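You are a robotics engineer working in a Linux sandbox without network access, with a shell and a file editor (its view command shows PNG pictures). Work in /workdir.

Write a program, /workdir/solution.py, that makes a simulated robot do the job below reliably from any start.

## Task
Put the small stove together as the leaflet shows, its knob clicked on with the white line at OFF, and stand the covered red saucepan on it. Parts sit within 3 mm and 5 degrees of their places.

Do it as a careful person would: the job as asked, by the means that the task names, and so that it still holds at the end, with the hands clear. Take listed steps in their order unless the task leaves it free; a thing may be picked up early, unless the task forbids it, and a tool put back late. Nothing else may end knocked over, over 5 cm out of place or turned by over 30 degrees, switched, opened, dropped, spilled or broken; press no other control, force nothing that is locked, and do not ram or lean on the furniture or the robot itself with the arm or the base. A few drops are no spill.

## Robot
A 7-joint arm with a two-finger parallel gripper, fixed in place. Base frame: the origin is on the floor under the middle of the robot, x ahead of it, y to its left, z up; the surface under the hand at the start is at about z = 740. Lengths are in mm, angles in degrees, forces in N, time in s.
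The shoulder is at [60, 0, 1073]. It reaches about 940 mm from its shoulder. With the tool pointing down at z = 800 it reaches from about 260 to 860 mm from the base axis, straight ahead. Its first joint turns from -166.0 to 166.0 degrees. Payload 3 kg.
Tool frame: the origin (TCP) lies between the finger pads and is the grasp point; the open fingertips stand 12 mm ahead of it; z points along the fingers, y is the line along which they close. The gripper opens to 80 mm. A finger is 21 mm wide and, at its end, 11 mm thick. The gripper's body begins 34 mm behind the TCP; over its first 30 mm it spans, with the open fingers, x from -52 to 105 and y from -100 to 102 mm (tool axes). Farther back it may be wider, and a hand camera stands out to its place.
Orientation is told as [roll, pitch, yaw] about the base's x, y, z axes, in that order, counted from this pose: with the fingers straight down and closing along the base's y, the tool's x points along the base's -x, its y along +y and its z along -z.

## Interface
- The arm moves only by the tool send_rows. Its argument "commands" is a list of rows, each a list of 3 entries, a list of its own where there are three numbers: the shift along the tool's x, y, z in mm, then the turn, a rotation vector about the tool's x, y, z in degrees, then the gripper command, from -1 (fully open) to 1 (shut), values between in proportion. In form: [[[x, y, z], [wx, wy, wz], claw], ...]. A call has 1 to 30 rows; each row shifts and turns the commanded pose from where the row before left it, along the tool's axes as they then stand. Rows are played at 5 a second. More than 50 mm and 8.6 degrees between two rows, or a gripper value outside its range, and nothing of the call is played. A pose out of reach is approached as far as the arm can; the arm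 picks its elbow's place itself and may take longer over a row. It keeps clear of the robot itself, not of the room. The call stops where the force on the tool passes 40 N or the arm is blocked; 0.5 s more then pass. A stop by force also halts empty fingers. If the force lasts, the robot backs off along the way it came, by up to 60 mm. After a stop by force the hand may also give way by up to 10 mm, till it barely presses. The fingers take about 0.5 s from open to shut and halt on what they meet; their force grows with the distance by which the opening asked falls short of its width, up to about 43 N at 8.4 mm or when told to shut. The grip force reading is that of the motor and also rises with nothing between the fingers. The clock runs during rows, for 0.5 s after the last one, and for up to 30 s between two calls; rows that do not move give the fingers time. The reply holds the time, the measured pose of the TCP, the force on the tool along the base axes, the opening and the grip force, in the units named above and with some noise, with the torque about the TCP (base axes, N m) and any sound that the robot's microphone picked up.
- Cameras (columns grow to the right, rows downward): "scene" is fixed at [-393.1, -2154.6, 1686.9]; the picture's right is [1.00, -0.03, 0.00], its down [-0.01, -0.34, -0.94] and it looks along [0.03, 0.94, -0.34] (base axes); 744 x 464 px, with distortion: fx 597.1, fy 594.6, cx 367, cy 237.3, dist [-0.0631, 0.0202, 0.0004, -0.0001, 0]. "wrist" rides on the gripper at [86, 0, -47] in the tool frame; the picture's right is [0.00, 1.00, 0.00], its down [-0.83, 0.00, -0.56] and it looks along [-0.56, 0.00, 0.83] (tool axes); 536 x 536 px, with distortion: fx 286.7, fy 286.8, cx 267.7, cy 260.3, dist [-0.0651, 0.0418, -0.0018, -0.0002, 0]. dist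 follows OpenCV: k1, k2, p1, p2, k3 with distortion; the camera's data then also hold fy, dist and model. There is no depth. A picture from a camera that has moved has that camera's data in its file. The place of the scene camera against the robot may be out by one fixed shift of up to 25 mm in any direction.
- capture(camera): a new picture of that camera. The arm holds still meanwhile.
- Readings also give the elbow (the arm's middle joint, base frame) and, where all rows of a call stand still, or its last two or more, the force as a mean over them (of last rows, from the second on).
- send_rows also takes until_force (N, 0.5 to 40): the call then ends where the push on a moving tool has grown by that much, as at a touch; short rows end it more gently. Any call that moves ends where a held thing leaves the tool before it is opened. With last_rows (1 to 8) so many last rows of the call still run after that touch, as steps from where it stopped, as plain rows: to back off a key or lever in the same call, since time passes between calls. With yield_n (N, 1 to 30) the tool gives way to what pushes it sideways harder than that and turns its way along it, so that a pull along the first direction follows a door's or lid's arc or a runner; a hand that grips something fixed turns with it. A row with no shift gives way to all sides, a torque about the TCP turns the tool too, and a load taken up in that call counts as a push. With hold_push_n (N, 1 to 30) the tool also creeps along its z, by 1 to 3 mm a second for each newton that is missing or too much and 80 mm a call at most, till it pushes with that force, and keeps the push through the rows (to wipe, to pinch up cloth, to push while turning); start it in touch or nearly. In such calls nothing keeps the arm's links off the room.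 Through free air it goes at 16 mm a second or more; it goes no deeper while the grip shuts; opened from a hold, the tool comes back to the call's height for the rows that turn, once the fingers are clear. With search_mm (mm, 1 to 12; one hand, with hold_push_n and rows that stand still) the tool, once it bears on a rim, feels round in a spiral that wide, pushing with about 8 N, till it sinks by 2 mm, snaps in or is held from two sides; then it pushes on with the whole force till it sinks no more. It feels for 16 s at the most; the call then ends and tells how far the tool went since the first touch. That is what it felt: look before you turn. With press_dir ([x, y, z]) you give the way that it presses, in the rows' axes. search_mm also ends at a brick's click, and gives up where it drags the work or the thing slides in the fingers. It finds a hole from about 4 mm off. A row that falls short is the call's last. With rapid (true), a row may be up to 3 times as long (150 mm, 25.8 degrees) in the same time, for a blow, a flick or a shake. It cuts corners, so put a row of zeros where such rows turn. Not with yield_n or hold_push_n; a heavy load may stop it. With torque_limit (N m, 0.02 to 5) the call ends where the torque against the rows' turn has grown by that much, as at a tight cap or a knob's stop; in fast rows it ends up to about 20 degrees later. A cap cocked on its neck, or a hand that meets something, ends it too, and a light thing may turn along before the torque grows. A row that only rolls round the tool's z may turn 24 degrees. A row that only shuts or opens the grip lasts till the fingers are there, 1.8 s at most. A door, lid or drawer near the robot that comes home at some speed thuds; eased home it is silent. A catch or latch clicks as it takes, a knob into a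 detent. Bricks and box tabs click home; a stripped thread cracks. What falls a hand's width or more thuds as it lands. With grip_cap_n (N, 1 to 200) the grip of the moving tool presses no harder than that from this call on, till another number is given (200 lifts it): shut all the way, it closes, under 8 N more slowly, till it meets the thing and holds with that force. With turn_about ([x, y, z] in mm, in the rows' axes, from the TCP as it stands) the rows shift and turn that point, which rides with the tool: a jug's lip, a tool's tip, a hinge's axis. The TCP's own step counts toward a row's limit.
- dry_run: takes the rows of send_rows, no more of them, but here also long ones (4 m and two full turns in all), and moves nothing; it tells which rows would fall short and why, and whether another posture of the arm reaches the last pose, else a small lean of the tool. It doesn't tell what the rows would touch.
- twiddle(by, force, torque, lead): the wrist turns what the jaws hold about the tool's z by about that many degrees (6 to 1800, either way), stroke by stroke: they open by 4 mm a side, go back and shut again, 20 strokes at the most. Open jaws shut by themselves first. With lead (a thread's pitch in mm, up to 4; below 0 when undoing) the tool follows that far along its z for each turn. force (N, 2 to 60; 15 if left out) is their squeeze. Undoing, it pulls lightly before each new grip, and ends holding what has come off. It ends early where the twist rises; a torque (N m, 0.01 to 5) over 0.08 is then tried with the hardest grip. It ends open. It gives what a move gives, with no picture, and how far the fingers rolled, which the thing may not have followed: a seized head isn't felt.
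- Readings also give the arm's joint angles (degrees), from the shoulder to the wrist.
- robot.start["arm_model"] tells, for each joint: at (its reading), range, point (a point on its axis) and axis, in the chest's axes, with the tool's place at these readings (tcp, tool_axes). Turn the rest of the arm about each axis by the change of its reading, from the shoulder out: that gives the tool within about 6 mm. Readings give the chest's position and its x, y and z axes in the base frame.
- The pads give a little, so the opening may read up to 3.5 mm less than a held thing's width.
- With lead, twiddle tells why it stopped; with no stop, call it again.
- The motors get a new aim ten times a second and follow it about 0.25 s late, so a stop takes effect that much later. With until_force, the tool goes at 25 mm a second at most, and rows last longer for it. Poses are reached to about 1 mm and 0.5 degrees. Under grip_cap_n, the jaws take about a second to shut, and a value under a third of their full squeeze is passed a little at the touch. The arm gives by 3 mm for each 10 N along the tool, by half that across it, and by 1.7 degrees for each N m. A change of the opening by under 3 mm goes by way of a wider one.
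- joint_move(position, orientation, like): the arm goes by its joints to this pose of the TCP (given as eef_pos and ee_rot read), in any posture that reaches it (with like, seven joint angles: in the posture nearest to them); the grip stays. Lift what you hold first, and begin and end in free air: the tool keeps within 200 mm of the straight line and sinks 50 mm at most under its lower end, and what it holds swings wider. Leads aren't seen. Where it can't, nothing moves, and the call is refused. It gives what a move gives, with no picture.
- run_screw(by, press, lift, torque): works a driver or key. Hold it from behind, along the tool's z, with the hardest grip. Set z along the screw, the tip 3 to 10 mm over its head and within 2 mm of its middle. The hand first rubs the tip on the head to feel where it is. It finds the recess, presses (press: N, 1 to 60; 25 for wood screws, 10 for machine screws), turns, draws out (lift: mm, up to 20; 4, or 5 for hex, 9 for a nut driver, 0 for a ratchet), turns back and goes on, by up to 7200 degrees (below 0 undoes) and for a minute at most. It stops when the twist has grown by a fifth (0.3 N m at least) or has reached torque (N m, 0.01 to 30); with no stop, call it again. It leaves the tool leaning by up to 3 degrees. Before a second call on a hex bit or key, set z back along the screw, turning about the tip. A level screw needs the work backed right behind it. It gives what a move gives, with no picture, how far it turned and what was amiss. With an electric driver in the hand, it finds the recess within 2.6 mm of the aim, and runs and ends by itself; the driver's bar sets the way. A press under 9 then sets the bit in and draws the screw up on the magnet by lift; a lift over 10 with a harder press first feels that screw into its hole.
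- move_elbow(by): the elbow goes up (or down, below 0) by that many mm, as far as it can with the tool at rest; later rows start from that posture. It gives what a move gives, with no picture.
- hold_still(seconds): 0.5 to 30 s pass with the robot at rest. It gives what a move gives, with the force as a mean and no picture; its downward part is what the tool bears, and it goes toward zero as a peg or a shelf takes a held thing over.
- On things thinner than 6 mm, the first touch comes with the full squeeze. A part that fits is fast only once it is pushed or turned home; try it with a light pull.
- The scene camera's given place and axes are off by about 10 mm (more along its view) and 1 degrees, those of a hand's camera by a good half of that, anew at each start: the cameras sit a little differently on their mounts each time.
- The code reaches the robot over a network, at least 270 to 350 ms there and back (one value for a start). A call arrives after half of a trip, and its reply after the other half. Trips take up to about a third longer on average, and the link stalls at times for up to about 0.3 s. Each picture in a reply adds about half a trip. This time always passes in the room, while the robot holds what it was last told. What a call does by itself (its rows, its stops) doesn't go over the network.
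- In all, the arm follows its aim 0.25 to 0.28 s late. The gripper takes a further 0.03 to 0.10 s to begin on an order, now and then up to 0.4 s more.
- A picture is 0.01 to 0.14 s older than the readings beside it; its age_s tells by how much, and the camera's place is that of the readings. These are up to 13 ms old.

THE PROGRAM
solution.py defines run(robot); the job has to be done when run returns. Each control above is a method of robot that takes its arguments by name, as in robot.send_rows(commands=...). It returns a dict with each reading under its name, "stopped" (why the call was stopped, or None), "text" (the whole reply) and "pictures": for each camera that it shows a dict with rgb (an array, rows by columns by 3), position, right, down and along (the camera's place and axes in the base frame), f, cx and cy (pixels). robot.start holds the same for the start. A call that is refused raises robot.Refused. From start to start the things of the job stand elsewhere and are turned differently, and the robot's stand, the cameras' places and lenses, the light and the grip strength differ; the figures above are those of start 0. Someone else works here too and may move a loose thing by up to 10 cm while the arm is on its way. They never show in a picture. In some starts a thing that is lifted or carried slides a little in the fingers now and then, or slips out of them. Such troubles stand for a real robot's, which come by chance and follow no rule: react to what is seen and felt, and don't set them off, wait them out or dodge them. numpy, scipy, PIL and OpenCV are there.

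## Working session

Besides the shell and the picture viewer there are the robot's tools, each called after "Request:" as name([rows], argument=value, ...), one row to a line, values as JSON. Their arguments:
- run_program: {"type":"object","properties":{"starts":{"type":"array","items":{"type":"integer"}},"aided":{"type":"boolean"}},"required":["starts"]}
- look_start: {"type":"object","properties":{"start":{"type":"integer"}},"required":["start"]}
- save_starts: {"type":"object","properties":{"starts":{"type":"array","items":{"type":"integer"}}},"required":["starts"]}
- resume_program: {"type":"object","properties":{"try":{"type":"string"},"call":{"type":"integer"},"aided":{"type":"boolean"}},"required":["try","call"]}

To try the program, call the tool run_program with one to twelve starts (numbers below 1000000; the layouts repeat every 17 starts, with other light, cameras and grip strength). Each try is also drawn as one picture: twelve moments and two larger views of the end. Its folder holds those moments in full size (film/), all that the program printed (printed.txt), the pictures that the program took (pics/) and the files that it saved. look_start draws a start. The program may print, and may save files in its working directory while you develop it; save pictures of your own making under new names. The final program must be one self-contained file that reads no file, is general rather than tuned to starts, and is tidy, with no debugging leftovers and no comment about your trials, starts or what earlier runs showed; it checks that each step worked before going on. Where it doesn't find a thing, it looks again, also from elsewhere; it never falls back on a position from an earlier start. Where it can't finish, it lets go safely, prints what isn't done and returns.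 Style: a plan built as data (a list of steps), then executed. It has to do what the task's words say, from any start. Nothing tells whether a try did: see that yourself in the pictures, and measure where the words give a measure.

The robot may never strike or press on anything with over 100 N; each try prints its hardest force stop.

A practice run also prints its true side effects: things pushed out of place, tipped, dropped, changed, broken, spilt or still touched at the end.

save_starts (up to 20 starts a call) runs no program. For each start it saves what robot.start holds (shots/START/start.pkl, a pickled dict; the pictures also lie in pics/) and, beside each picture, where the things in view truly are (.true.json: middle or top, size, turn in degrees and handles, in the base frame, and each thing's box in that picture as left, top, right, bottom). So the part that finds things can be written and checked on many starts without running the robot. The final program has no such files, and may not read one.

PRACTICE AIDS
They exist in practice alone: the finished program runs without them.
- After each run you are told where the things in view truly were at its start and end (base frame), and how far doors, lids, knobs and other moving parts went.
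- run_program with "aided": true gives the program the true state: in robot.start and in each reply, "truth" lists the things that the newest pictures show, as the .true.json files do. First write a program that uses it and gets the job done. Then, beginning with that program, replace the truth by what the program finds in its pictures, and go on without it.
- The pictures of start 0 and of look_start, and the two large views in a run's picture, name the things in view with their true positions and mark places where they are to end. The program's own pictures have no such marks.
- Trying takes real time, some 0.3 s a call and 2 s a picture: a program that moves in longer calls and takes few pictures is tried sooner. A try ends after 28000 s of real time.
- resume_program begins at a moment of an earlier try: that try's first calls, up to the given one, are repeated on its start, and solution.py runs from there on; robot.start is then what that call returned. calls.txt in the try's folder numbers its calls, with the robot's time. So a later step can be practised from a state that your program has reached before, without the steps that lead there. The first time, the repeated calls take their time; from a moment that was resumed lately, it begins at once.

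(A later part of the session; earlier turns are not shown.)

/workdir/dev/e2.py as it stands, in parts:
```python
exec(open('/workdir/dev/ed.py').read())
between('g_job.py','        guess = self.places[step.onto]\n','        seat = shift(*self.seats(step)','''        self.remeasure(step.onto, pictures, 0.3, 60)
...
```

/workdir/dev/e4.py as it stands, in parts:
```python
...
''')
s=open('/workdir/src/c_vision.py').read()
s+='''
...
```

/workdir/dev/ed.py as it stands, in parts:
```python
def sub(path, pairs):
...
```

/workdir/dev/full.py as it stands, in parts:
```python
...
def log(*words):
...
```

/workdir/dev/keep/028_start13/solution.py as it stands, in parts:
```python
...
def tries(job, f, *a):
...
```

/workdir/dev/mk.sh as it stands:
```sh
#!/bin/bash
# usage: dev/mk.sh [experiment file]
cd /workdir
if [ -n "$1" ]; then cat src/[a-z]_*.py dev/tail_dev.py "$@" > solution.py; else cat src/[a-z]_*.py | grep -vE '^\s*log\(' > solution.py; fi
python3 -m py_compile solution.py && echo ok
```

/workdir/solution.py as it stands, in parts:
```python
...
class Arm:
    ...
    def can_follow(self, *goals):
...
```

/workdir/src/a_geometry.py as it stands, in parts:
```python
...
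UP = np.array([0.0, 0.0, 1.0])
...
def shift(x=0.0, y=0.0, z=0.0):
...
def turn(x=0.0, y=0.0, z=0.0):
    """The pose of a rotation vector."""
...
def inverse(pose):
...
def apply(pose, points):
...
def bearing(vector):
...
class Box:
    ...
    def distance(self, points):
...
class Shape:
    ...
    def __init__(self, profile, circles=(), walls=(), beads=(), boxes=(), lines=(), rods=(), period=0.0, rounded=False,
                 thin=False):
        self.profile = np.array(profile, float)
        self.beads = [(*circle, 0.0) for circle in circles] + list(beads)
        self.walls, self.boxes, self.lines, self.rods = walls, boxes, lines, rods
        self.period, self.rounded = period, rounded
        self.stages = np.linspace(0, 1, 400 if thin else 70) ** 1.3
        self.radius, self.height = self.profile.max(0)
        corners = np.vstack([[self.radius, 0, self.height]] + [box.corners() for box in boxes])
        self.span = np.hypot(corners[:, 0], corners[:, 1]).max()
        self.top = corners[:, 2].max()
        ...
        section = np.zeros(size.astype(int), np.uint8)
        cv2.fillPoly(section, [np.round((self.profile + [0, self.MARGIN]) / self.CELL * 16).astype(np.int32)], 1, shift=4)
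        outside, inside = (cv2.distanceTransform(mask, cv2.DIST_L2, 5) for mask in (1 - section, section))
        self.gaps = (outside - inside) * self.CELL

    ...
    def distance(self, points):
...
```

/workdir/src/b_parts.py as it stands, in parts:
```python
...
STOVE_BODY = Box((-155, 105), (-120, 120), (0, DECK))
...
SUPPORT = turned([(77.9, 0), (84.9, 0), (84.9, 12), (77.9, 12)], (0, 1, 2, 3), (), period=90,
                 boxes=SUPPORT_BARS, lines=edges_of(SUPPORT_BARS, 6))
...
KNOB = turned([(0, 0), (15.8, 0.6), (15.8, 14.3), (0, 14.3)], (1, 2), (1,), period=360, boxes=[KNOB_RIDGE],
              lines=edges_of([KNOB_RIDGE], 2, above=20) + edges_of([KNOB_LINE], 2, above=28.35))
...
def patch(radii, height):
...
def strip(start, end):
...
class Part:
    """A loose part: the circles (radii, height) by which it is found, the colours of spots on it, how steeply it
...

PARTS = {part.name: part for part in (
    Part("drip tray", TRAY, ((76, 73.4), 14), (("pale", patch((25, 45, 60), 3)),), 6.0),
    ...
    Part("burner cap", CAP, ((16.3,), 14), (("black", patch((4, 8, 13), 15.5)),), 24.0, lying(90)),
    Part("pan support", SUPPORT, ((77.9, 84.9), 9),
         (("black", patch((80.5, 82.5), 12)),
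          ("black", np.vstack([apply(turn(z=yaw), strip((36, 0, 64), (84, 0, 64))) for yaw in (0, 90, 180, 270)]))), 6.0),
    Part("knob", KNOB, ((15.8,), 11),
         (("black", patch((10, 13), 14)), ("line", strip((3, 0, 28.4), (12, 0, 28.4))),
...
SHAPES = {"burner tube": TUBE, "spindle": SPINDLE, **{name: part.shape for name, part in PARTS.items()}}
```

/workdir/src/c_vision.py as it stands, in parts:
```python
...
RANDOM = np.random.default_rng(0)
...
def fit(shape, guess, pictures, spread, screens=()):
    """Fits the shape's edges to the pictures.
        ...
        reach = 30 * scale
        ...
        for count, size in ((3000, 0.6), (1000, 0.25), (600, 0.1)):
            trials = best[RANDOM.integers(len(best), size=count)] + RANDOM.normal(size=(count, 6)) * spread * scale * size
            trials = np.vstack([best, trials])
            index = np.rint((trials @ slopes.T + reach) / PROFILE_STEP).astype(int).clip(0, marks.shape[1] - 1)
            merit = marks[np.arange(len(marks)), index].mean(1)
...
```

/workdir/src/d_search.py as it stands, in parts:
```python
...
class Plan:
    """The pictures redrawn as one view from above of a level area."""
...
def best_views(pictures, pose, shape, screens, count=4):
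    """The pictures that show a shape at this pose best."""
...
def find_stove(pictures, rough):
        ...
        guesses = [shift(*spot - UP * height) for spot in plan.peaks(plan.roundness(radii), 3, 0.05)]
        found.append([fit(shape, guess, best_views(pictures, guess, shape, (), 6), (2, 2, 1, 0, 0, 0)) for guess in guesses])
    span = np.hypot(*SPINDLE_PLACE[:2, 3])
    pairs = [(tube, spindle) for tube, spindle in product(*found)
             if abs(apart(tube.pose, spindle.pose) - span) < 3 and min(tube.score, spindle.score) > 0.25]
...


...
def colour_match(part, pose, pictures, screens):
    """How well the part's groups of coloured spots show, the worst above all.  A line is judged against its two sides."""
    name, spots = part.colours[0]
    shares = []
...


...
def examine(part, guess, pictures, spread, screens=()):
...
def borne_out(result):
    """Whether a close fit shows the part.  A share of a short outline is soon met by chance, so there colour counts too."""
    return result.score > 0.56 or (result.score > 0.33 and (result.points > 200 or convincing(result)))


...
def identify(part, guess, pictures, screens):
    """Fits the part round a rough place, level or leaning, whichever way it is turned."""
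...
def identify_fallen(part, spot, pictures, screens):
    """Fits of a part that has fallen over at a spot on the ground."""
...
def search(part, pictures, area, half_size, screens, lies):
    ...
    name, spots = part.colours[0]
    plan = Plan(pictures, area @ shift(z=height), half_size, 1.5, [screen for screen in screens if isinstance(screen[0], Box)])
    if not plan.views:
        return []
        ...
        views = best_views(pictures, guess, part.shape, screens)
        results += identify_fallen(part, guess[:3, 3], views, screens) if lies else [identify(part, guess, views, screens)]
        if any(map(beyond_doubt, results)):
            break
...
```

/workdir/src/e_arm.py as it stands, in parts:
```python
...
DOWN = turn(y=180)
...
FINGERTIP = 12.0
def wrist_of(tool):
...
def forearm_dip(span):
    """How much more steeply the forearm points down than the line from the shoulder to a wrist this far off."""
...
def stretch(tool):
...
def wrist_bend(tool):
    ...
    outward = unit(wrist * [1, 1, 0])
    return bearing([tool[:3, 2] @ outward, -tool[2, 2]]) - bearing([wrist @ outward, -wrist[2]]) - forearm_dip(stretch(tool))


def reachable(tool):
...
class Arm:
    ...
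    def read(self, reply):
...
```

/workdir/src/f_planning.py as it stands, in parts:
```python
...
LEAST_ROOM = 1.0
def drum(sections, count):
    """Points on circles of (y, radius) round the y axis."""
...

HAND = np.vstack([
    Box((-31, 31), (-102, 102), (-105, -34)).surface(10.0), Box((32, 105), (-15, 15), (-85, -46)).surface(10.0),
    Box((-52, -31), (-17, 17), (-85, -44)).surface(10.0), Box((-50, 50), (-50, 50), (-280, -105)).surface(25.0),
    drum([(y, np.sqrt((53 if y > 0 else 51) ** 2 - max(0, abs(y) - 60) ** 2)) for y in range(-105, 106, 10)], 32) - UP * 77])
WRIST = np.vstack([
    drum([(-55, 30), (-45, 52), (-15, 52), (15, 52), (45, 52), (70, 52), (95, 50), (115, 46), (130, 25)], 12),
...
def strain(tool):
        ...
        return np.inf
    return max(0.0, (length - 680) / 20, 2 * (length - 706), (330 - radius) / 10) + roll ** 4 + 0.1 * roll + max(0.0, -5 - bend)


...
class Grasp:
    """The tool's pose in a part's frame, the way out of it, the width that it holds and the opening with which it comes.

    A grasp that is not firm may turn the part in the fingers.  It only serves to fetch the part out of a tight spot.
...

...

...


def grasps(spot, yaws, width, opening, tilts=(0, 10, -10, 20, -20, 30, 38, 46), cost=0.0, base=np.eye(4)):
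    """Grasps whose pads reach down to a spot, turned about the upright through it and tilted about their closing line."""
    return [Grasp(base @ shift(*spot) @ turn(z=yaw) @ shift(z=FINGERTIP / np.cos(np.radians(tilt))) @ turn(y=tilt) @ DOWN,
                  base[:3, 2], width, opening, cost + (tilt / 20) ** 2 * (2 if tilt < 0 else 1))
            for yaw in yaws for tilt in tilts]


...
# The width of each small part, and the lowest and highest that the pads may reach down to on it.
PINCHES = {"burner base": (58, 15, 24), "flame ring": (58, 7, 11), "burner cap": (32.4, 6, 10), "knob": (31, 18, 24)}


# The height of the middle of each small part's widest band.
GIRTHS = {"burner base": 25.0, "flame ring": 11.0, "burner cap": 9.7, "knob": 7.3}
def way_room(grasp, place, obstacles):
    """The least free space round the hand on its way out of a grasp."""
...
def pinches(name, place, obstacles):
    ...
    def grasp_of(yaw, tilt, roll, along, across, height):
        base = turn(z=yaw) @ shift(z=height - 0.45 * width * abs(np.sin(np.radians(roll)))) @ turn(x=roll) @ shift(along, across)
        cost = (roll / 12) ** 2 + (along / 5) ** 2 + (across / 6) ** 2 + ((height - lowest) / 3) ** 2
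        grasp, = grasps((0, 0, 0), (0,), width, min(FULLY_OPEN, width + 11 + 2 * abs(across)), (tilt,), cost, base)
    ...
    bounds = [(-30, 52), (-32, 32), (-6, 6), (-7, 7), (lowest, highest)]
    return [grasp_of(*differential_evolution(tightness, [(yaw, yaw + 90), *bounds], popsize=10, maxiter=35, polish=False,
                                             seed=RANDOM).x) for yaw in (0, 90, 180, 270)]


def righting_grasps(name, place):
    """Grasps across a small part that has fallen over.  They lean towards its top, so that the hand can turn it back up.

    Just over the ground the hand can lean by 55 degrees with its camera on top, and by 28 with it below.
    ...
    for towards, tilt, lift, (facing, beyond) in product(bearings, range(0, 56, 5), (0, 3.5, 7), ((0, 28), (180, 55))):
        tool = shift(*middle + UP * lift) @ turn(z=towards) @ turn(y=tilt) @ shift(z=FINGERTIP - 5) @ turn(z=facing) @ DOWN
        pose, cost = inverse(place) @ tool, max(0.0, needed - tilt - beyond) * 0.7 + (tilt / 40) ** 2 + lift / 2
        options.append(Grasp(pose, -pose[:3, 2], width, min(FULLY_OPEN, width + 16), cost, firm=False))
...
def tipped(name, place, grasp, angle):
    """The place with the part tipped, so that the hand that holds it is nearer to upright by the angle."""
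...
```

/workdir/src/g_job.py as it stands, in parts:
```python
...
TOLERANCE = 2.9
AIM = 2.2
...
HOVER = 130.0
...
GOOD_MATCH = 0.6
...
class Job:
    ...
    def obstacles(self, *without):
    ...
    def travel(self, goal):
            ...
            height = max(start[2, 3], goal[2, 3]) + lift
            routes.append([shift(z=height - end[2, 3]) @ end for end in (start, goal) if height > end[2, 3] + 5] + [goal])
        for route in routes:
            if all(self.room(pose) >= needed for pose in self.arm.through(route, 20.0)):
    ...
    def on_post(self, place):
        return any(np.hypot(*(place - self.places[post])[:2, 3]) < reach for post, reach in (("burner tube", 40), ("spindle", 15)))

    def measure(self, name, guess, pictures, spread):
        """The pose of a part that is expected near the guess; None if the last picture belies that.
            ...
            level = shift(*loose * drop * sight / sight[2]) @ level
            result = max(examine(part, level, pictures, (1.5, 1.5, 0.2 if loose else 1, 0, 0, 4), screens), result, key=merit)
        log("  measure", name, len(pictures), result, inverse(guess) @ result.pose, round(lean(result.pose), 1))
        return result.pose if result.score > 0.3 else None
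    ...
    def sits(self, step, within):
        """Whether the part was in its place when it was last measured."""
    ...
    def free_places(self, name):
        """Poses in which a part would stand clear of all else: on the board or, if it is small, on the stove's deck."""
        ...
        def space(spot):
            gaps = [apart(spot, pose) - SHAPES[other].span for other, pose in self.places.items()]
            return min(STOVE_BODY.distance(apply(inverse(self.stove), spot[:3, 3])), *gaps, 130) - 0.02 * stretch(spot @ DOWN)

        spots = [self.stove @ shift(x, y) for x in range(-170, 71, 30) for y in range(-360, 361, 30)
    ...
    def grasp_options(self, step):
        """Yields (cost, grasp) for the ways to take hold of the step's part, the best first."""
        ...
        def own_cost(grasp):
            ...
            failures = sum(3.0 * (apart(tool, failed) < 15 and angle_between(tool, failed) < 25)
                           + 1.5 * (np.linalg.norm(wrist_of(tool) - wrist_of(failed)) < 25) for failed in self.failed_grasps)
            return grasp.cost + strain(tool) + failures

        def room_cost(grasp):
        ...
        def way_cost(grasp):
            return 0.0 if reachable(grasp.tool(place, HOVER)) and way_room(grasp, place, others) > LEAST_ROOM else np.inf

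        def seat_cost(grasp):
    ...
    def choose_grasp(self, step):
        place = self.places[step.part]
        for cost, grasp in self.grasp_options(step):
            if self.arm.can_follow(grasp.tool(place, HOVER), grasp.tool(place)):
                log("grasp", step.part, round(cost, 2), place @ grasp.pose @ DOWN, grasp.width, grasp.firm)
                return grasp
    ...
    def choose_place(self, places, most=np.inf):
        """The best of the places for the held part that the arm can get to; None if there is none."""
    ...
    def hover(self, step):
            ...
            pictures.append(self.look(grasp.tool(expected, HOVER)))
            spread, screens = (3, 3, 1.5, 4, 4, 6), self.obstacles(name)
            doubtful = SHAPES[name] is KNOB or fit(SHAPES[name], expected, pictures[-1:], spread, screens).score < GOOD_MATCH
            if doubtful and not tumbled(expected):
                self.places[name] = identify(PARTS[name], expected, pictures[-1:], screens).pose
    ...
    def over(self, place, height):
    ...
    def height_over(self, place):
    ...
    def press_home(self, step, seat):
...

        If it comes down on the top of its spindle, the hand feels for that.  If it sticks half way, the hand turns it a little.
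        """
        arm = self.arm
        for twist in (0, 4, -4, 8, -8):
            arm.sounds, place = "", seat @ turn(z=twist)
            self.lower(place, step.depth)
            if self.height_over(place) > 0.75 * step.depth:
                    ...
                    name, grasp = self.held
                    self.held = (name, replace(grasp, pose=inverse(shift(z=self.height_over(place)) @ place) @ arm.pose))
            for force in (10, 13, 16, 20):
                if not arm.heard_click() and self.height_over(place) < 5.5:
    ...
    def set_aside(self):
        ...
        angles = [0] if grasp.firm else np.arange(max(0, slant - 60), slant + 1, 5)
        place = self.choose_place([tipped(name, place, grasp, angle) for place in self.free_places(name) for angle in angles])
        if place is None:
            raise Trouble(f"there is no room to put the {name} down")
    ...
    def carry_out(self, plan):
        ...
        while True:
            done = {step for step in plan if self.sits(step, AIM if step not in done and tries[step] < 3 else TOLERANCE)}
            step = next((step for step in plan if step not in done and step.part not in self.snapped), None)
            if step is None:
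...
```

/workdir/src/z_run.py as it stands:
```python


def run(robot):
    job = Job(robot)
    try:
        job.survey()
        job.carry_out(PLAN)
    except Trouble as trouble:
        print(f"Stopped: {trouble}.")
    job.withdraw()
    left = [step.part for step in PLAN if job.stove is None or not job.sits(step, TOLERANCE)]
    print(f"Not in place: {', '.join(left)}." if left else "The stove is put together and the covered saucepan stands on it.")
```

```bash
cd /workdir; cp -r src dev/src_036; cat dev/ed.py; cat > /tmp/e1.py <<'EOF'
exec(open('/workdir/dev/ed.py').read())
sub('src/a_geometry.py', [
("""        cv2.fillPoly(section, [np.round((self.profile + [0, self.MARGIN]) / self.CELL * 16).astype(np.int32)], 1, shift=4)
""", """        contour = np.round((self.profile + [0, self.MARGIN]) / self.CELL * 16).astype(np.int32)
        cv2.fillPoly(section, [contour], 1, shift=4)
"""),
])
sub('src/b_parts.py', [
("""    Part("pan support", SUPPORT, ((77.9, 84.9), 9),
         (("black", patch((80.5, 82.5), 12)),
          ("black", np.vstack([apply(turn(z=yaw), strip((36, 0, 64), (84, 0, 64))) for yaw in (0, 90, 180, 270)]))), 6.0),
""", """    Part("pan support", SUPPORT, ((77.9, 84.9), 9), (("black", patch((80.5, 82.5), 12)), ("black", BAR_TOPS)), 6.0),
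"""),
("""PARTS = {part.name""", """BAR_TOPS = np.vstack([apply(turn(z=yaw), strip((36, 0, 64), (84, 0, 64))) for yaw in (0, 90, 180, 270)])
PARTS = {part.name"""),
])
sub('src/c_vision.py', [
("""            trials = best[RANDOM.integers(len(best), size=count)] + RANDOM.normal(size=(count, 6)) * spread * scale * size
            trials = np.vstack([best, trials])
""", """            parents = best[RANDOM.integers(len(best), size=count)]
            trials = np.vstack([best, parents + RANDOM.normal(size=(count, 6)) * spread * scale * size])
"""),
])
sub('src/d_search.py', [
("""        found.append([fit(shape, guess, best_views(pictures, guess, shape, (), 6), (2, 2, 1, 0, 0, 0)) for guess in guesses])
""", """        found.append([fit(shape, guess, best_views(pictures, guess, shape, (), 6), (2, 2, 1, 0, 0, 0))
                      for guess in guesses])
"""),
('''    """How well the part's groups of coloured spots show, the worst above all.  A line is judged against its two sides."""
''', '''    """How well the part's groups of coloured spots show, the worst above all.  A line is judged against its sides."""
'''),
('''    """Whether a close fit shows the part.  A share of a short outline is soon met by chance, so there colour counts too."""
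''', '''    """Whether a close fit shows the part.  A short outline is soon met by chance, so there colour counts too."""
'''),
("""    plan = Plan(pictures, area @ shift(z=height), half_size, 1.5, [screen for screen in screens if isinstance(screen[0], Box)])
""", """    boxes = [screen for screen in screens if isinstance(screen[0], Box)]
    plan = Plan(pictures, area @ shift(z=height), half_size, 1.5, boxes)
"""),
("""        results += identify_fallen(part, guess[:3, 3], views, screens) if lies else [identify(part, guess, views, screens)]
""", """        if lies:
            results += identify_fallen(part, guess[:3, 3], views, screens)
        else:
            results.append(identify(part, guess, views, screens))
"""),
])
sub('src/e_arm.py', [
("""    return bearing([tool[:3, 2] @ outward, -tool[2, 2]]) - bearing([wrist @ outward, -wrist[2]]) - forearm_dip(stretch(tool))
""", """    tool_dip, wrist_dip = (bearing([way @ outward, -way[2]]) for way in (tool[:3, 2], wrist))
    return tool_dip - wrist_dip - forearm_dip(stretch(tool))
"""),
])
sub('src/f_planning.py', [
("""    drum([(y, np.sqrt((53 if y > 0 else 51) ** 2 - max(0, abs(y) - 60) ** 2)) for y in range(-105, 106, 10)], 32) - UP * 77])
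""", """    drum(GRIPPER_SECTIONS, 32) - UP * 77])
"""),
("""HAND = np.vstack([""", """GRIPPER_SECTIONS = [(y, np.sqrt((53 if y > 0 else 51) ** 2 - max(0, abs(y) - 60) ** 2)) for y in range(-105, 106, 10)]
HAND = np.vstack(["""),
("""    return max(0.0, (length - 680) / 20, 2 * (length - 706), (330 - radius) / 10) + roll ** 4 + 0.1 * roll + max(0.0, -5 - bend)
""", """    reach = max(0.0, (length - 680) / 20, 2 * (length - 706), (330 - radius) / 10)
    return reach + roll ** 4 + 0.1 * roll + max(0.0, -5 - bend)
"""),
('''    """The tool's pose in a part's frame, the way out of it, the width that it holds and the opening with which it comes.
''', '''    """The tool's pose in a part's frame, the way out of it, the width that it holds and the opening it comes with.
'''),
('''    """Grasps whose pads reach down to a spot, turned about the upright through it and tilted about their closing line."""
    return [Grasp(base @ shift(*spot) @ turn(z=yaw) @ shift(z=FINGERTIP / np.cos(np.radians(tilt))) @ turn(y=tilt) @ DOWN,
''', '''    """Grasps whose pads reach down to a spot, turned about the upright there and tilted about their closing line."""
    frame = base @ shift(*spot)
    return [Grasp(frame @ turn(z=yaw) @ shift(z=FINGERTIP / np.cos(np.radians(tilt))) @ turn(y=tilt) @ DOWN,
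'''),
("""        base = turn(z=yaw) @ shift(z=height - 0.45 * width * abs(np.sin(np.radians(roll)))) @ turn(x=roll) @ shift(along, across)
""", """        sag = 0.45 * width * abs(np.sin(np.radians(roll)))
        base = turn(z=yaw) @ shift(z=height - sag) @ turn(x=roll) @ shift(along, across)
"""),
("""    return [grasp_of(*differential_evolution(tightness, [(yaw, yaw + 90), *bounds], popsize=10, maxiter=35, polish=False,
                                             seed=RANDOM).x) for yaw in (0, 90, 180, 270)]
""", """    return [grasp_of(*differential_evolution(tightness, [(yaw, yaw + 90), *bounds], popsize=10, maxiter=35,
                                             polish=False, seed=RANDOM).x) for yaw in (0, 90, 180, 270)]
"""),
('''    """Grasps across a small part that has fallen over.  They lean towards its top, so that the hand can turn it back up.
''', '''    """Grasps across a small part that has fallen over.  They lean towards its top, so that the hand can turn it up.
'''),
("""        tool = shift(*middle + UP * lift) @ turn(z=towards) @ turn(y=tilt) @ shift(z=FINGERTIP - 5) @ turn(z=facing) @ DOWN
""", """        leaning = shift(*middle + UP * lift) @ turn(z=towards) @ turn(y=tilt)
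        tool = leaning @ shift(z=FINGERTIP - 5) @ turn(z=facing) @ DOWN
"""),
("""PINCHES = {"burner base": (58, 15, 24), "flame ring": (58, 7, 11), "burner cap": (32.4, 6, 10), "knob": (31, 18, 24)}


# The height""", """PINCHES = {"burner base": (58, 15, 24), "flame ring": (58, 7, 11), "burner cap": (32.4, 6, 10), "knob": (31, 18, 24)}
# The height"""),
])
sub('src/g_job.py', [
("""            routes.append([shift(z=height - end[2, 3]) @ end for end in (start, goal) if height > end[2, 3] + 5] + [goal])
""", """            corners = [shift(z=height - end[2, 3]) @ end for end in (start, goal) if height > end[2, 3] + 5]
            routes.append(corners + [goal])
"""),
("""        return any(np.hypot(*(place - self.places[post])[:2, 3]) < reach for post, reach in (("burner tube", 40), ("spindle", 15)))
""", """        return any(np.hypot(*(place - self.places[post])[:2, 3]) < reach
                   for post, reach in (("burner tube", 40), ("spindle", 15)))
"""),
("""            result = max(examine(part, level, pictures, (1.5, 1.5, 0.2 if loose else 1, 0, 0, 4), screens), result, key=merit)
""", """            standing = examine(part, level, pictures, (1.5, 1.5, 0.2 if loose else 1, 0, 0, 4), screens)
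            result = max(standing, result, key=merit)
"""),
("""            return min(STOVE_BODY.distance(apply(inverse(self.stove), spot[:3, 3])), *gaps, 130) - 0.02 * stretch(spot @ DOWN)
""", """            from_stove = STOVE_BODY.distance(apply(inverse(self.stove), spot[:3, 3]))
            return min(from_stove, *gaps, 130) - 0.02 * stretch(spot @ DOWN)
"""),
("""                           + 1.5 * (np.linalg.norm(wrist_of(tool) - wrist_of(failed)) < 25) for failed in self.failed_grasps)
""", """                           + 1.5 * (np.linalg.norm(wrist_of(tool) - wrist_of(failed)) < 25)
                           for failed in self.failed_grasps)
"""),
("""            return 0.0 if reachable(grasp.tool(place, HOVER)) and way_room(grasp, place, others) > LEAST_ROOM else np.inf
""", """            clear = reachable(grasp.tool(place, HOVER)) and way_room(grasp, place, others) > LEAST_ROOM
            return 0.0 if clear else np.inf
"""),
("""            spread, screens = (3, 3, 1.5, 4, 4, 6), self.obstacles(name)
            doubtful = SHAPES[name] is KNOB or fit(SHAPES[name], expected, pictures[-1:], spread, screens).score < GOOD_MATCH
""", """            shape, spread, screens = SHAPES[name], (3, 3, 1.5, 4, 4, 6), self.obstacles(name)
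            doubtful = shape is KNOB or fit(shape, expected, pictures[-1:], spread, screens).score < GOOD_MATCH
"""),
("""        If it comes down on the top of its spindle, the hand feels for that.  If it sticks half way, the hand turns it a little.
""", """        If it comes down on the top of its spindle, the hand feels for that.  If it sticks half way, the hand turns
        it a little.
"""),
("""                    self.held = (name, replace(grasp, pose=inverse(shift(z=self.height_over(place)) @ place) @ arm.pose))
""", """                    on_spindle = shift(z=self.height_over(place)) @ place
                    self.held = (name, replace(grasp, pose=inverse(on_spindle) @ arm.pose))
"""),
("""        place = self.choose_place([tipped(name, place, grasp, angle) for place in self.free_places(name) for angle in angles])
""", """        place = self.choose_place([tipped(name, free, grasp, angle)
                                   for free in self.free_places(name) for angle in angles])
"""),
("""            done = {step for step in plan if self.sits(step, AIM if step not in done and tries[step] < 3 else TOLERANCE)}
""", """            done = {step for step in plan if self.sits(step, TOLERANCE if step in done or tries[step] > 2 else AIM)}
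"""),
("""        for twist in (0, 4, -4, 8, -8):
            arm.sounds, place = "", seat @ turn(z=twist)
""", """        for angle in (0, 4, -4, 8, -8):
            arm.sounds, place = "", seat @ turn(z=angle)
"""),
])
sub('src/z_run.py', [
("""    print(f"Not in place: {', '.join(left)}." if left else "The stove is put together and the covered saucepan stands on it.")
""", """    if left:
        print(f"Not in place: {', '.join(left)}.")
    else:
        print("The stove is put together and the covered saucepan stands on it.")
"""),
])
EOF
python3 /tmp/e1.py; dev/mk.sh; awk 'length>120{print FNR": "$0}' solution.py
python3 - <<'EOF'
import ast, re, collections
src=open('/workdir/solution.py').read(); t=ast.parse(src)
names=collections.Counter(re.findall(r"[A-Za-z_][A-Za-z_0-9]*", src))
defs=set()
for n in ast.walk(t):
    if isinstance(n,(ast.FunctionDef,ast.ClassDef)): defs.add(n.name)
    if isinstance(n,ast.Name) and isinstance(n.ctx,ast.Store): defs.add(n.id)
    if isinstance(n,ast.Attribute) and isinstance(n.ctx,ast.Store): defs.add(n.attr)
    if isinstance(n,ast.alias): defs.add(n.asname or n.name)
    if isinstance(n,ast.arg): defs.add(n.arg)
print([d for d in defs if names[d]<2])
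# unused locals/args per function
for f in ast.walk(t):
    if isinstance(f,ast.FunctionDef):
        st={n.id for n in ast.walk(f) if isinstance(n,ast.Name) and isinstance(n.ctx,ast.Store)}|{a.arg for a in f.args.args}
        ld={n.id for n in ast.walk(f) if isinstance(n,ast.Name) and isinstance(n.ctx,ast.Load)}
        u=st-ld-{'_','self'}
        if u: print(f.name,u)
print('force' , re.findall(r".*\.force\b.*", src)); print(re.findall(r".*\blog\b.*", src))
EOF
```

```text
def sub(path, pairs):
    path='/workdir/src/'+path; s=open(path).read()
    for a,b in pairs:
        assert s.count(a)==1,(path,a,s.count(a))
        s=s.replace(a,b)
    open(path,'w').write(s)
def between(path,a,b,new):
    path='/workdir/src/'+path; s=open(path).read(); i=s.index(a); j=s.index(b,i) if b else len(s)
    open(path,'w').write(s[:i]+new+s[j:])
ok
160:         cv2.fillPoly(section, [np.round((self.profile + [0, self.MARGIN]) / self.CELL * 16).astype(np.int32)], 1, shift=4)
303:           ("black", np.vstack([apply(turn(z=yaw), strip((36, 0, 64), (84, 0, 64))) for yaw in (0, 90, 180, 270)]))), 6.0),
583:             trials = best[RANDOM.integers(len(best), size=count)] + RANDOM.normal(size=(count, 6)) * spread * scale * size
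701:         found.append([fit(shape, guess, best_views(pictures, guess, shape, (), 6), (2, 2, 1, 0, 0, 0)) for guess in guesses])
732:     """How well the part's groups of coloured spots show, the worst above all.  A line is judged against its two sides."""
764:     """Whether a close fit shows the part.  A share of a short outline is soon met by chance, so there colour counts too."""
802:     plan = Plan(pictures, area @ shift(z=height), half_size, 1.5, [screen for screen in screens if isinstance(screen[0], Box)])
814:         results += identify_fallen(part, guess[:3, 3], views, screens) if lies else [identify(part, guess, views, screens)]
875:     return bearing([tool[:3, 2] @ outward, -tool[2, 2]]) - bearing([wrist @ outward, -wrist[2]]) - forearm_dip(stretch(tool))
1032:     drum([(y, np.sqrt((53 if y > 0 else 51) ** 2 - max(0, abs(y) - 60) ** 2)) for y in range(-105, 106, 10)], 32) - UP * 77])
1076:     return max(0.0, (length - 680) / 20, 2 * (length - 706), (330 - radius) / 10) + roll ** 4 + 0.1 * roll + max(0.0, -5 - bend)
1088:     """The tool's pose in a part's frame, the way out of it, the width that it holds and the opening with which it comes.
1110:     """Grasps whose pads reach down to a spot, turned about the upright through it and tilted about their closing line."""
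1111:     return [Grasp(base @ shift(*spot) @ turn(z=yaw) @ shift(z=FINGERTIP / np.cos(np.radians(tilt))) @ turn(y=tilt) @ DOWN,
1152:         base = turn(z=yaw) @ shift(z=height - 0.45 * width * abs(np.sin(np.radians(roll)))) @ turn(x=roll) @ shift(along, across)
1167:     return [grasp_of(*differential_evolution(tightness, [(yaw, yaw + 90), *bounds], popsize=10, maxiter=35, polish=False,
1172:     """Grasps across a small part that has fallen over.  They lean towards its top, so that the hand can turn it back up.
1182:         tool = shift(*middle + UP * lift) @ turn(z=towards) @ turn(y=tilt) @ shift(z=FINGERTIP - 5) @ turn(z=facing) @ DOWN
1281:             routes.append([shift(z=height - end[2, 3]) @ end for end in (start, goal) if height > end[2, 3] + 5] + [goal])
1426:         return any(np.hypot(*(place - self.places[post])[:2, 3]) < reach for post, reach in (("burner tube", 40), ("spindle", 15)))
1446:             result = max(examine(part, level, pictures, (1.5, 1.5, 0.2 if loose else 1, 0, 0, 4), screens), result, key=merit)
1487:             return min(STOVE_BODY.distance(apply(inverse(self.stove), spot[:3, 3])), *gaps, 130) - 0.02 * stretch(spot @ DOWN)
1510:                            + 1.5 * (np.linalg.norm(wrist_of(tool) - wrist_of(failed)) < 25) for failed in self.failed_grasps)
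1517:             return 0.0 if reachable(grasp.tool(place, HOVER)) and way_room(grasp, place, others) > LEAST_ROOM else np.inf
1575:             doubtful = SHAPES[name] is KNOB or fit(SHAPES[name], expected, pictures[-1:], spread, screens).score < GOOD_MATCH
1664:         If it comes down on the top of its spindle, the hand feels for that.  If it sticks half way, the hand turns it a little.
1674:                     self.held = (name, replace(grasp, pose=inverse(shift(z=self.height_over(place)) @ place) @ arm.pose))
1716:         place = self.choose_place([tipped(name, place, grasp, angle) for place in self.free_places(name) for angle in angles])
1813:             done = {step for step in plan if self.sits(step, AIM if step not in done and tries[step] < 3 else TOLERANCE)}
1843:     print(f"Not in place: {', '.join(left)}." if left else "The stove is put together and the covered saucepan stands on it.")
['run']
choose_grasp {'cost'}
force []
[]Traceback (most recent call last):
  File "/tmp/e1.py", line 2, in <module>
    sub('src/a_geometry.py', [
    ~~~^^^^^^^^^^^^^^^^^^^^^^^
    ("""        cv2.fillPoly(section, [np.round((self.profile + [0, self.MARGIN]) / self.CELL * 16).astype(np.int32)], 1, shift=4)
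    ^^^^^^^^^^^^^^^^^^^^^^^^^^^^^^^^^^^^^^^^^^^^^^^^^^^^^^^^^^^^^^^^^^^^^^^^^^^^^^^^^^^^^^^^^^^^^^^^^^^^^^^^^^^^^^^^^^^^^^^^^^^^^^
    ...<2 lines>...
    """),
    ^^^^^
    ])
    ^^
  File "<string>", line 2, in sub
FileNotFoundError: [Errno 2] No such file or directory: '/workdir/src/src/a_geometry.py'
```

```bash
cd /workdir; sed -i "s#sub('src/#sub('#" /tmp/e1.py; python3 /tmp/e1.py; python3 - <<'EOF'
exec(open('/workdir/dev/ed.py').read())
sub('g_job.py', [
("""        for cost, grasp in self.grasp_options(step):
            if self.arm.can_follow(grasp.tool(place, HOVER), grasp.tool(place)):
                log("grasp", step.part, round(cost, 2),""", """        for _, grasp in self.grasp_options(step):
            if self.arm.can_follow(grasp.tool(place, HOVER), grasp.tool(place)):
                log("grasp", step.part, round(_, 2),"""),
])
EOF
dev/mk.sh; awk 'length>120{print FNR": "$0}' solution.py; dev/mk.sh dev/full.py
```

```text
ok
ok
```

Request:
run_program(starts=[42,44,36,29], aided=true)

```text
start 42: the program ran to its end; ended at 824 s after 423 calls; force stops 0; side effects: none; picture: runs/036_start42/film.png
truly, at the start (base frame, mm): small steel stove middle [369.0, 464.0, 794.0], turned -45.0 degrees; drip tray middle [140.0, 572.0, 753.0], turned 135.0 degrees; burner base middle [704.0, 167.0, 755.0], turned -135.0 degrees; brass flame ring middle [747.0, 344.0, 756.0], turned -71.0 degrees; burner cap middle [-5.0, 588.0, 754.0], turned 4.0 degrees; small pan support middle [80.0, 806.0, 777.0], turned 70.0 degrees; red saucepan middle [498.0, 215.0, 787.0], turned -45.0 degrees; red saucepan lid middle [579.0, 374.0, 764.0], turned 135.0 degrees; stove knob middle [450.0, 629.0, 760.0], turned -121.0 degrees
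truly, at the end (base frame, mm): small steel stove middle [369.0, 463.0, 794.0], turned -45.0 degrees; drip tray middle [379.0, 489.0, 828.0], turned 59.0 degrees; burner base middle [380.0, 488.0, 840.0], turned -89.0 degrees; brass flame ring middle [379.0, 487.0, 859.0], turned -162.0 degrees; small pan support middle [379.0, 489.0, 853.0], turned 45.0 degrees; red saucepan middle [355.0, 541.0, 926.0], turned 115.0 degrees; red saucepan lid middle [380.0, 489.0, 967.0], turned -105.0 degrees; stove knob middle [351.0, 343.0, 837.0], turned -45.0 degrees; white work board middle [358.0, 467.0, 743.0], turned -45.0 degrees
#203 TROUBLE the arm was stopped: stopped in row 20: the held thing left the tool; the commanded pose is now the measured one
The stove is put together and the covered saucepan stands on it.
cpu 167
tray 1.6/0 | base 1.0/0 | ring 0.5/0 | cap 0.5/0 | support 1.6/0/0d | knob 0.9/0/0d | saucepan 1.1/0/0d | lid 1.8/0

start 44: the program ran to its end; ended at 977 s after 467 calls; force stops 0; side effects: none; picture: runs/036_start44/film.png
truly, at the start (base frame, mm): small steel stove middle [409.0, 421.0, 794.0], turned -45.0 degrees; drip tray middle [168.0, 511.0, 753.0], turned 45.0 degrees; burner base middle [741.0, 136.0, 755.0], turned 85.0 degrees; brass flame ring middle [824.0, 252.0, 754.0], turned -91.0 degrees; burner cap middle [14.0, 567.0, 754.0], turned 61.0 degrees; small pan support middle [223.0, 752.0, 778.0], turned -175.0 degrees; red saucepan middle [538.0, 172.0, 787.0], turned -45.0 degrees; red saucepan lid middle [619.0, 331.0, 764.0], turned 135.0 degrees
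truly, at the end (base frame, mm): small steel stove middle [409.0, 421.0, 794.0], turned -45.0 degrees; drip tray middle [420.0, 446.0, 828.0], turned -14.0 degrees; burner base middle [421.0, 445.0, 840.0], turned 128.0 degrees; brass flame ring middle [420.0, 445.0, 859.0], turned -150.0 degrees; small pan support middle [421.0, 446.0, 853.0], turned 135.0 degrees; red saucepan middle [397.0, 497.0, 926.0], turned 115.0 degrees; red saucepan lid middle [420.0, 446.0, 967.0], turned -120.0 degrees; stove knob middle [391.0, 301.0, 837.0], turned -46.0 degrees; white work board middle [399.0, 424.0, 743.0], turned -45.0 degrees
#175 TROUBLE the arm was stopped: stopped in row 16: the held thing left the tool; the commanded pose is now the measured one
#314 TROUBLE the knob is not where it was
The stove is put together and the covered saucepan stands on it.
cpu 264
tray 1.0/0 | base 1.8/0 | ring 0.8/0 | cap 0.8/0 | support 1.8/0/0d | knob 0.9/0/-1d | saucepan 2.5/0/0d | lid 1.0/0

start 36: the program ran to its end; ended at 711 s after 374 calls; force stops 0; side effects: none; picture: runs/036_start36/film.png
truly, at the start (base frame, mm): small steel stove middle [303.0, 385.0, 794.0], turned -45.0 degrees; drip tray middle [6.0, 517.0, 753.0], turned 30.0 degrees; burner base middle [690.0, 178.0, 759.0], turned 28.0 degrees; brass flame ring middle [667.0, 281.0, 755.0], turned 62.0 degrees; red saucepan middle [432.0, 136.0, 787.0], turned -45.0 degrees; red saucepan lid middle [513.0, 296.0, 764.0], turned 135.0 degrees
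truly, at the end (base frame, mm): small steel stove middle [303.0, 385.0, 794.0], turned -45.0 degrees; drip tray middle [313.0, 410.0, 828.0], turned -45.0 degrees; burner base middle [315.0, 411.0, 840.0], turned 73.0 degrees; brass flame ring middle [315.0, 410.0, 859.0], turned 91.0 degrees; small pan support middle [314.0, 410.0, 853.0], turned -45.0 degrees; red saucepan middle [289.0, 461.0, 926.0], turned 116.0 degrees; red saucepan lid middle [314.0, 410.0, 967.0], turned -105.0 degrees; stove knob middle [285.0, 265.0, 837.0], turned -44.0 degrees; white work board middle [293.0, 389.0, 743.0], turned -45.0 degrees
The stove is put together and the covered saucepan stands on it.
cpu 119
tray 0.7/0 | base 2.4/0 | ring 1.8/0 | cap 1.8/0 | support 1.0/0/0d | knob 0.9/0/1d | saucepan 1.3/0/1d | lid 1.0/0

start 29: the program ran to its end; ended at 754 s after 403 calls; force stops 0; side effects: none; picture: runs/036_start29/film.png
truly, at the start (base frame, mm): small steel stove middle [489.0, 432.0, 794.0], turned -43.0 degrees; drip tray middle [258.0, 533.0, 753.0], turned 137.0 degrees; burner base middle [795.0, 186.0, 761.0], turned 41.0 degrees; brass flame ring middle [831.0, 312.0, 756.0], turned 164.0 degrees; small pan support middle [336.0, 767.0, 778.0], turned 129.0 degrees; red saucepan middle [625.0, 186.0, 787.0], turned -43.0 degrees; red saucepan lid middle [702.0, 348.0, 764.0], turned 137.0 degrees; stove knob middle [376.0, 577.0, 760.0], turned -165.0 degrees; white work board middle [479.0, 435.0, 743.0], turned -43.0 degrees
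truly, at the end (base frame, mm): small steel stove middle [489.0, 432.0, 794.0], turned -44.0 degrees; drip tray middle [498.0, 457.0, 828.0], turned 65.0 degrees; burner base middle [500.0, 456.0, 840.0], turned 57.0 degrees; brass flame ring middle [500.0, 457.0, 859.0], turned 31.0 degrees; small pan support middle [500.0, 456.0, 853.0], turned 137.0 degrees; red saucepan middle [474.0, 507.0, 926.0], turned 116.0 degrees; red saucepan lid middle [500.0, 455.0, 967.0], turned -117.0 degrees; stove knob middle [474.0, 311.0, 837.0], turned -43.0 degrees; white work board middle [479.0, 435.0, 743.0], turned -43.0 degrees
#69 TROUBLE the drip tray is not where it was
The stove is put together and the covered saucepan stands on it.
cpu 125
tray 0.9/0 | base 1.3/0 | ring 1.3/0 | cap 1.3/0 | support 1.3/0/1d | knob 1.6/0/1d | saucepan 1.8/0/0d | lid 2.0/0
```

View /workdir/runs/036_start44/film.png

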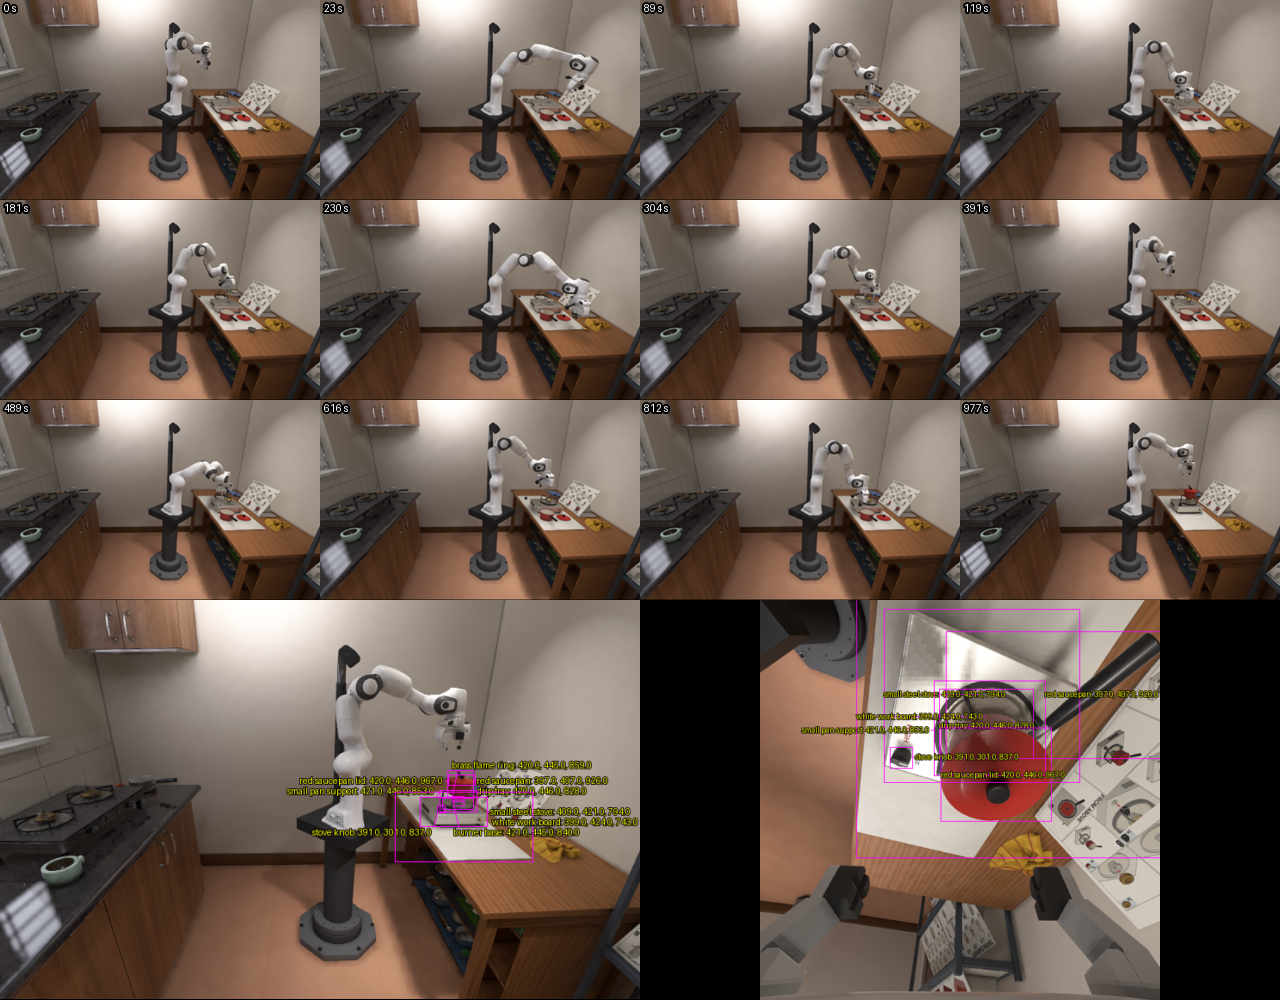

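```bash
cd /workdir; ls runs/036_start44; grep -n -A14 "STEP saucepan" runs/036_start44/log.txt | cut -c1-150 | head -40; tail -12 runs/036_start44/log.txt | cut -c1-150
```

```text
arm.txt
calls.txt
film
film.png
fits.pkl
log.txt
pics
printed.txt
solution.py
155:#393 STEP saucepan 1
156-#395 grasp saucepan 1.18 (532.1 261.0 804.0|-3.0 1.0 -35.1) 4.8 True
157-#397   measure saucepan 1 [s0.82 c0.24 n459] (0.3 -0.8 0.0|-0.6 0.1 0.0) 0.3
158-#399   measure saucepan 2 [s0.75 c0.40 n890] (0.0 0.1 0.1|0.1 -0.1 0.1) 0.2
159-#402   at grasp None (0.3 -0.1 0.2|-0.0 -0.1 -0.0)
160-#403   measure saucepan 3 [s0.69 c0.39 n1127] (-0.0 0.2 0.3|0.2 -0.0 0.0) 0.0
161-#404   gripped 4.6 [-0.3 -0.4 -0.1] (-0.1 0.1 -0.1|0.2 -0.0 -0.1)
162-#407   held saucepan [s0.60 c1.00 n201] (0.2 0.3 -0.2|0.3 -0.1 0.0)
163-#412   held saucepan [s0.56 c1.00 n205] (1.0 0.3 -0.5|0.3 -0.2 0.0)
164-#415   held saucepan [s0.58 c1.00 n203] (-0.8 -0.2 0.3|-0.1 0.2 -0.0)
165-#415   remeasure pan support [s0.71 c0.00 n1009] (0.1 -0.2 0.0|0.0 0.1 0.1)
166-#417   held saucepan [s0.51 c1.00 n203] (-0.0 -0.0 0.0|-0.0 0.0 -0.0)
167-#418   down stopped in row 10: [0.1 -1.2 -2.1] (-0.6 0.7 -0.0|-0.0 -0.1 -0.2)
168-#425   measure saucepan 2 [s0.68 c0.97 n891] (-0.2 0.0 -0.2|0.0 0.1 -0.1) 0.0
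169-#425   seated (-0.6 0.1 -0.2|-0.0 -0.0 -0.3)
#448   held lid [s0.67 c0.88 n146] (-0.2 -0.0 0.2|-0.0 0.3 -0.0)
#449   down stopped in row 13: [0.4 1.0 0.3] (0.5 -0.2 0.8|-0.0 -0.0 0.0)
#456   measure lid 2 [s0.72 c0.98 n368] (0.1 -0.0 -0.4|0.0 0.0 0.0) 0.0
#456   seated (0.6 0.3 0.3|-0.0 -0.0 60.0)
#466   remeasure lid [s0.76 c0.00 n508] (-0.2 -0.2 -0.0|-0.2 0.0 0.0)
#466   remeasure saucepan [s0.63 c0.00 n328] (-0.0 -0.5 -0.1|0.0 0.5 0.0)
#466   remeasure knob [s0.72 c0.00 n242] (0.2 -0.1 0.0|0.1 -0.0 -0.1)
#466   remeasure pan support [s0.68 c0.00 n994] (-0.1 0.2 -0.2|0.2 0.1 -0.0)
#466   remeasure burner cap [s0.00 c0.00 n0] (-0.0 0.0 0.0|0.0 0.0 0.0)
#466   remeasure flame ring [s0.00 c0.00 n0] (0.0 0.0 0.0|-0.0 0.0 -0.0)
#466   remeasure burner base [s0.00 c0.00 n0] (-0.0 -0.0 0.0|-0.0 0.0 -0.0)
#466   remeasure drip tray [s0.60 c0.00 n568] (0.3 0.2 -0.0|0.2 -0.2 -0.0)
```

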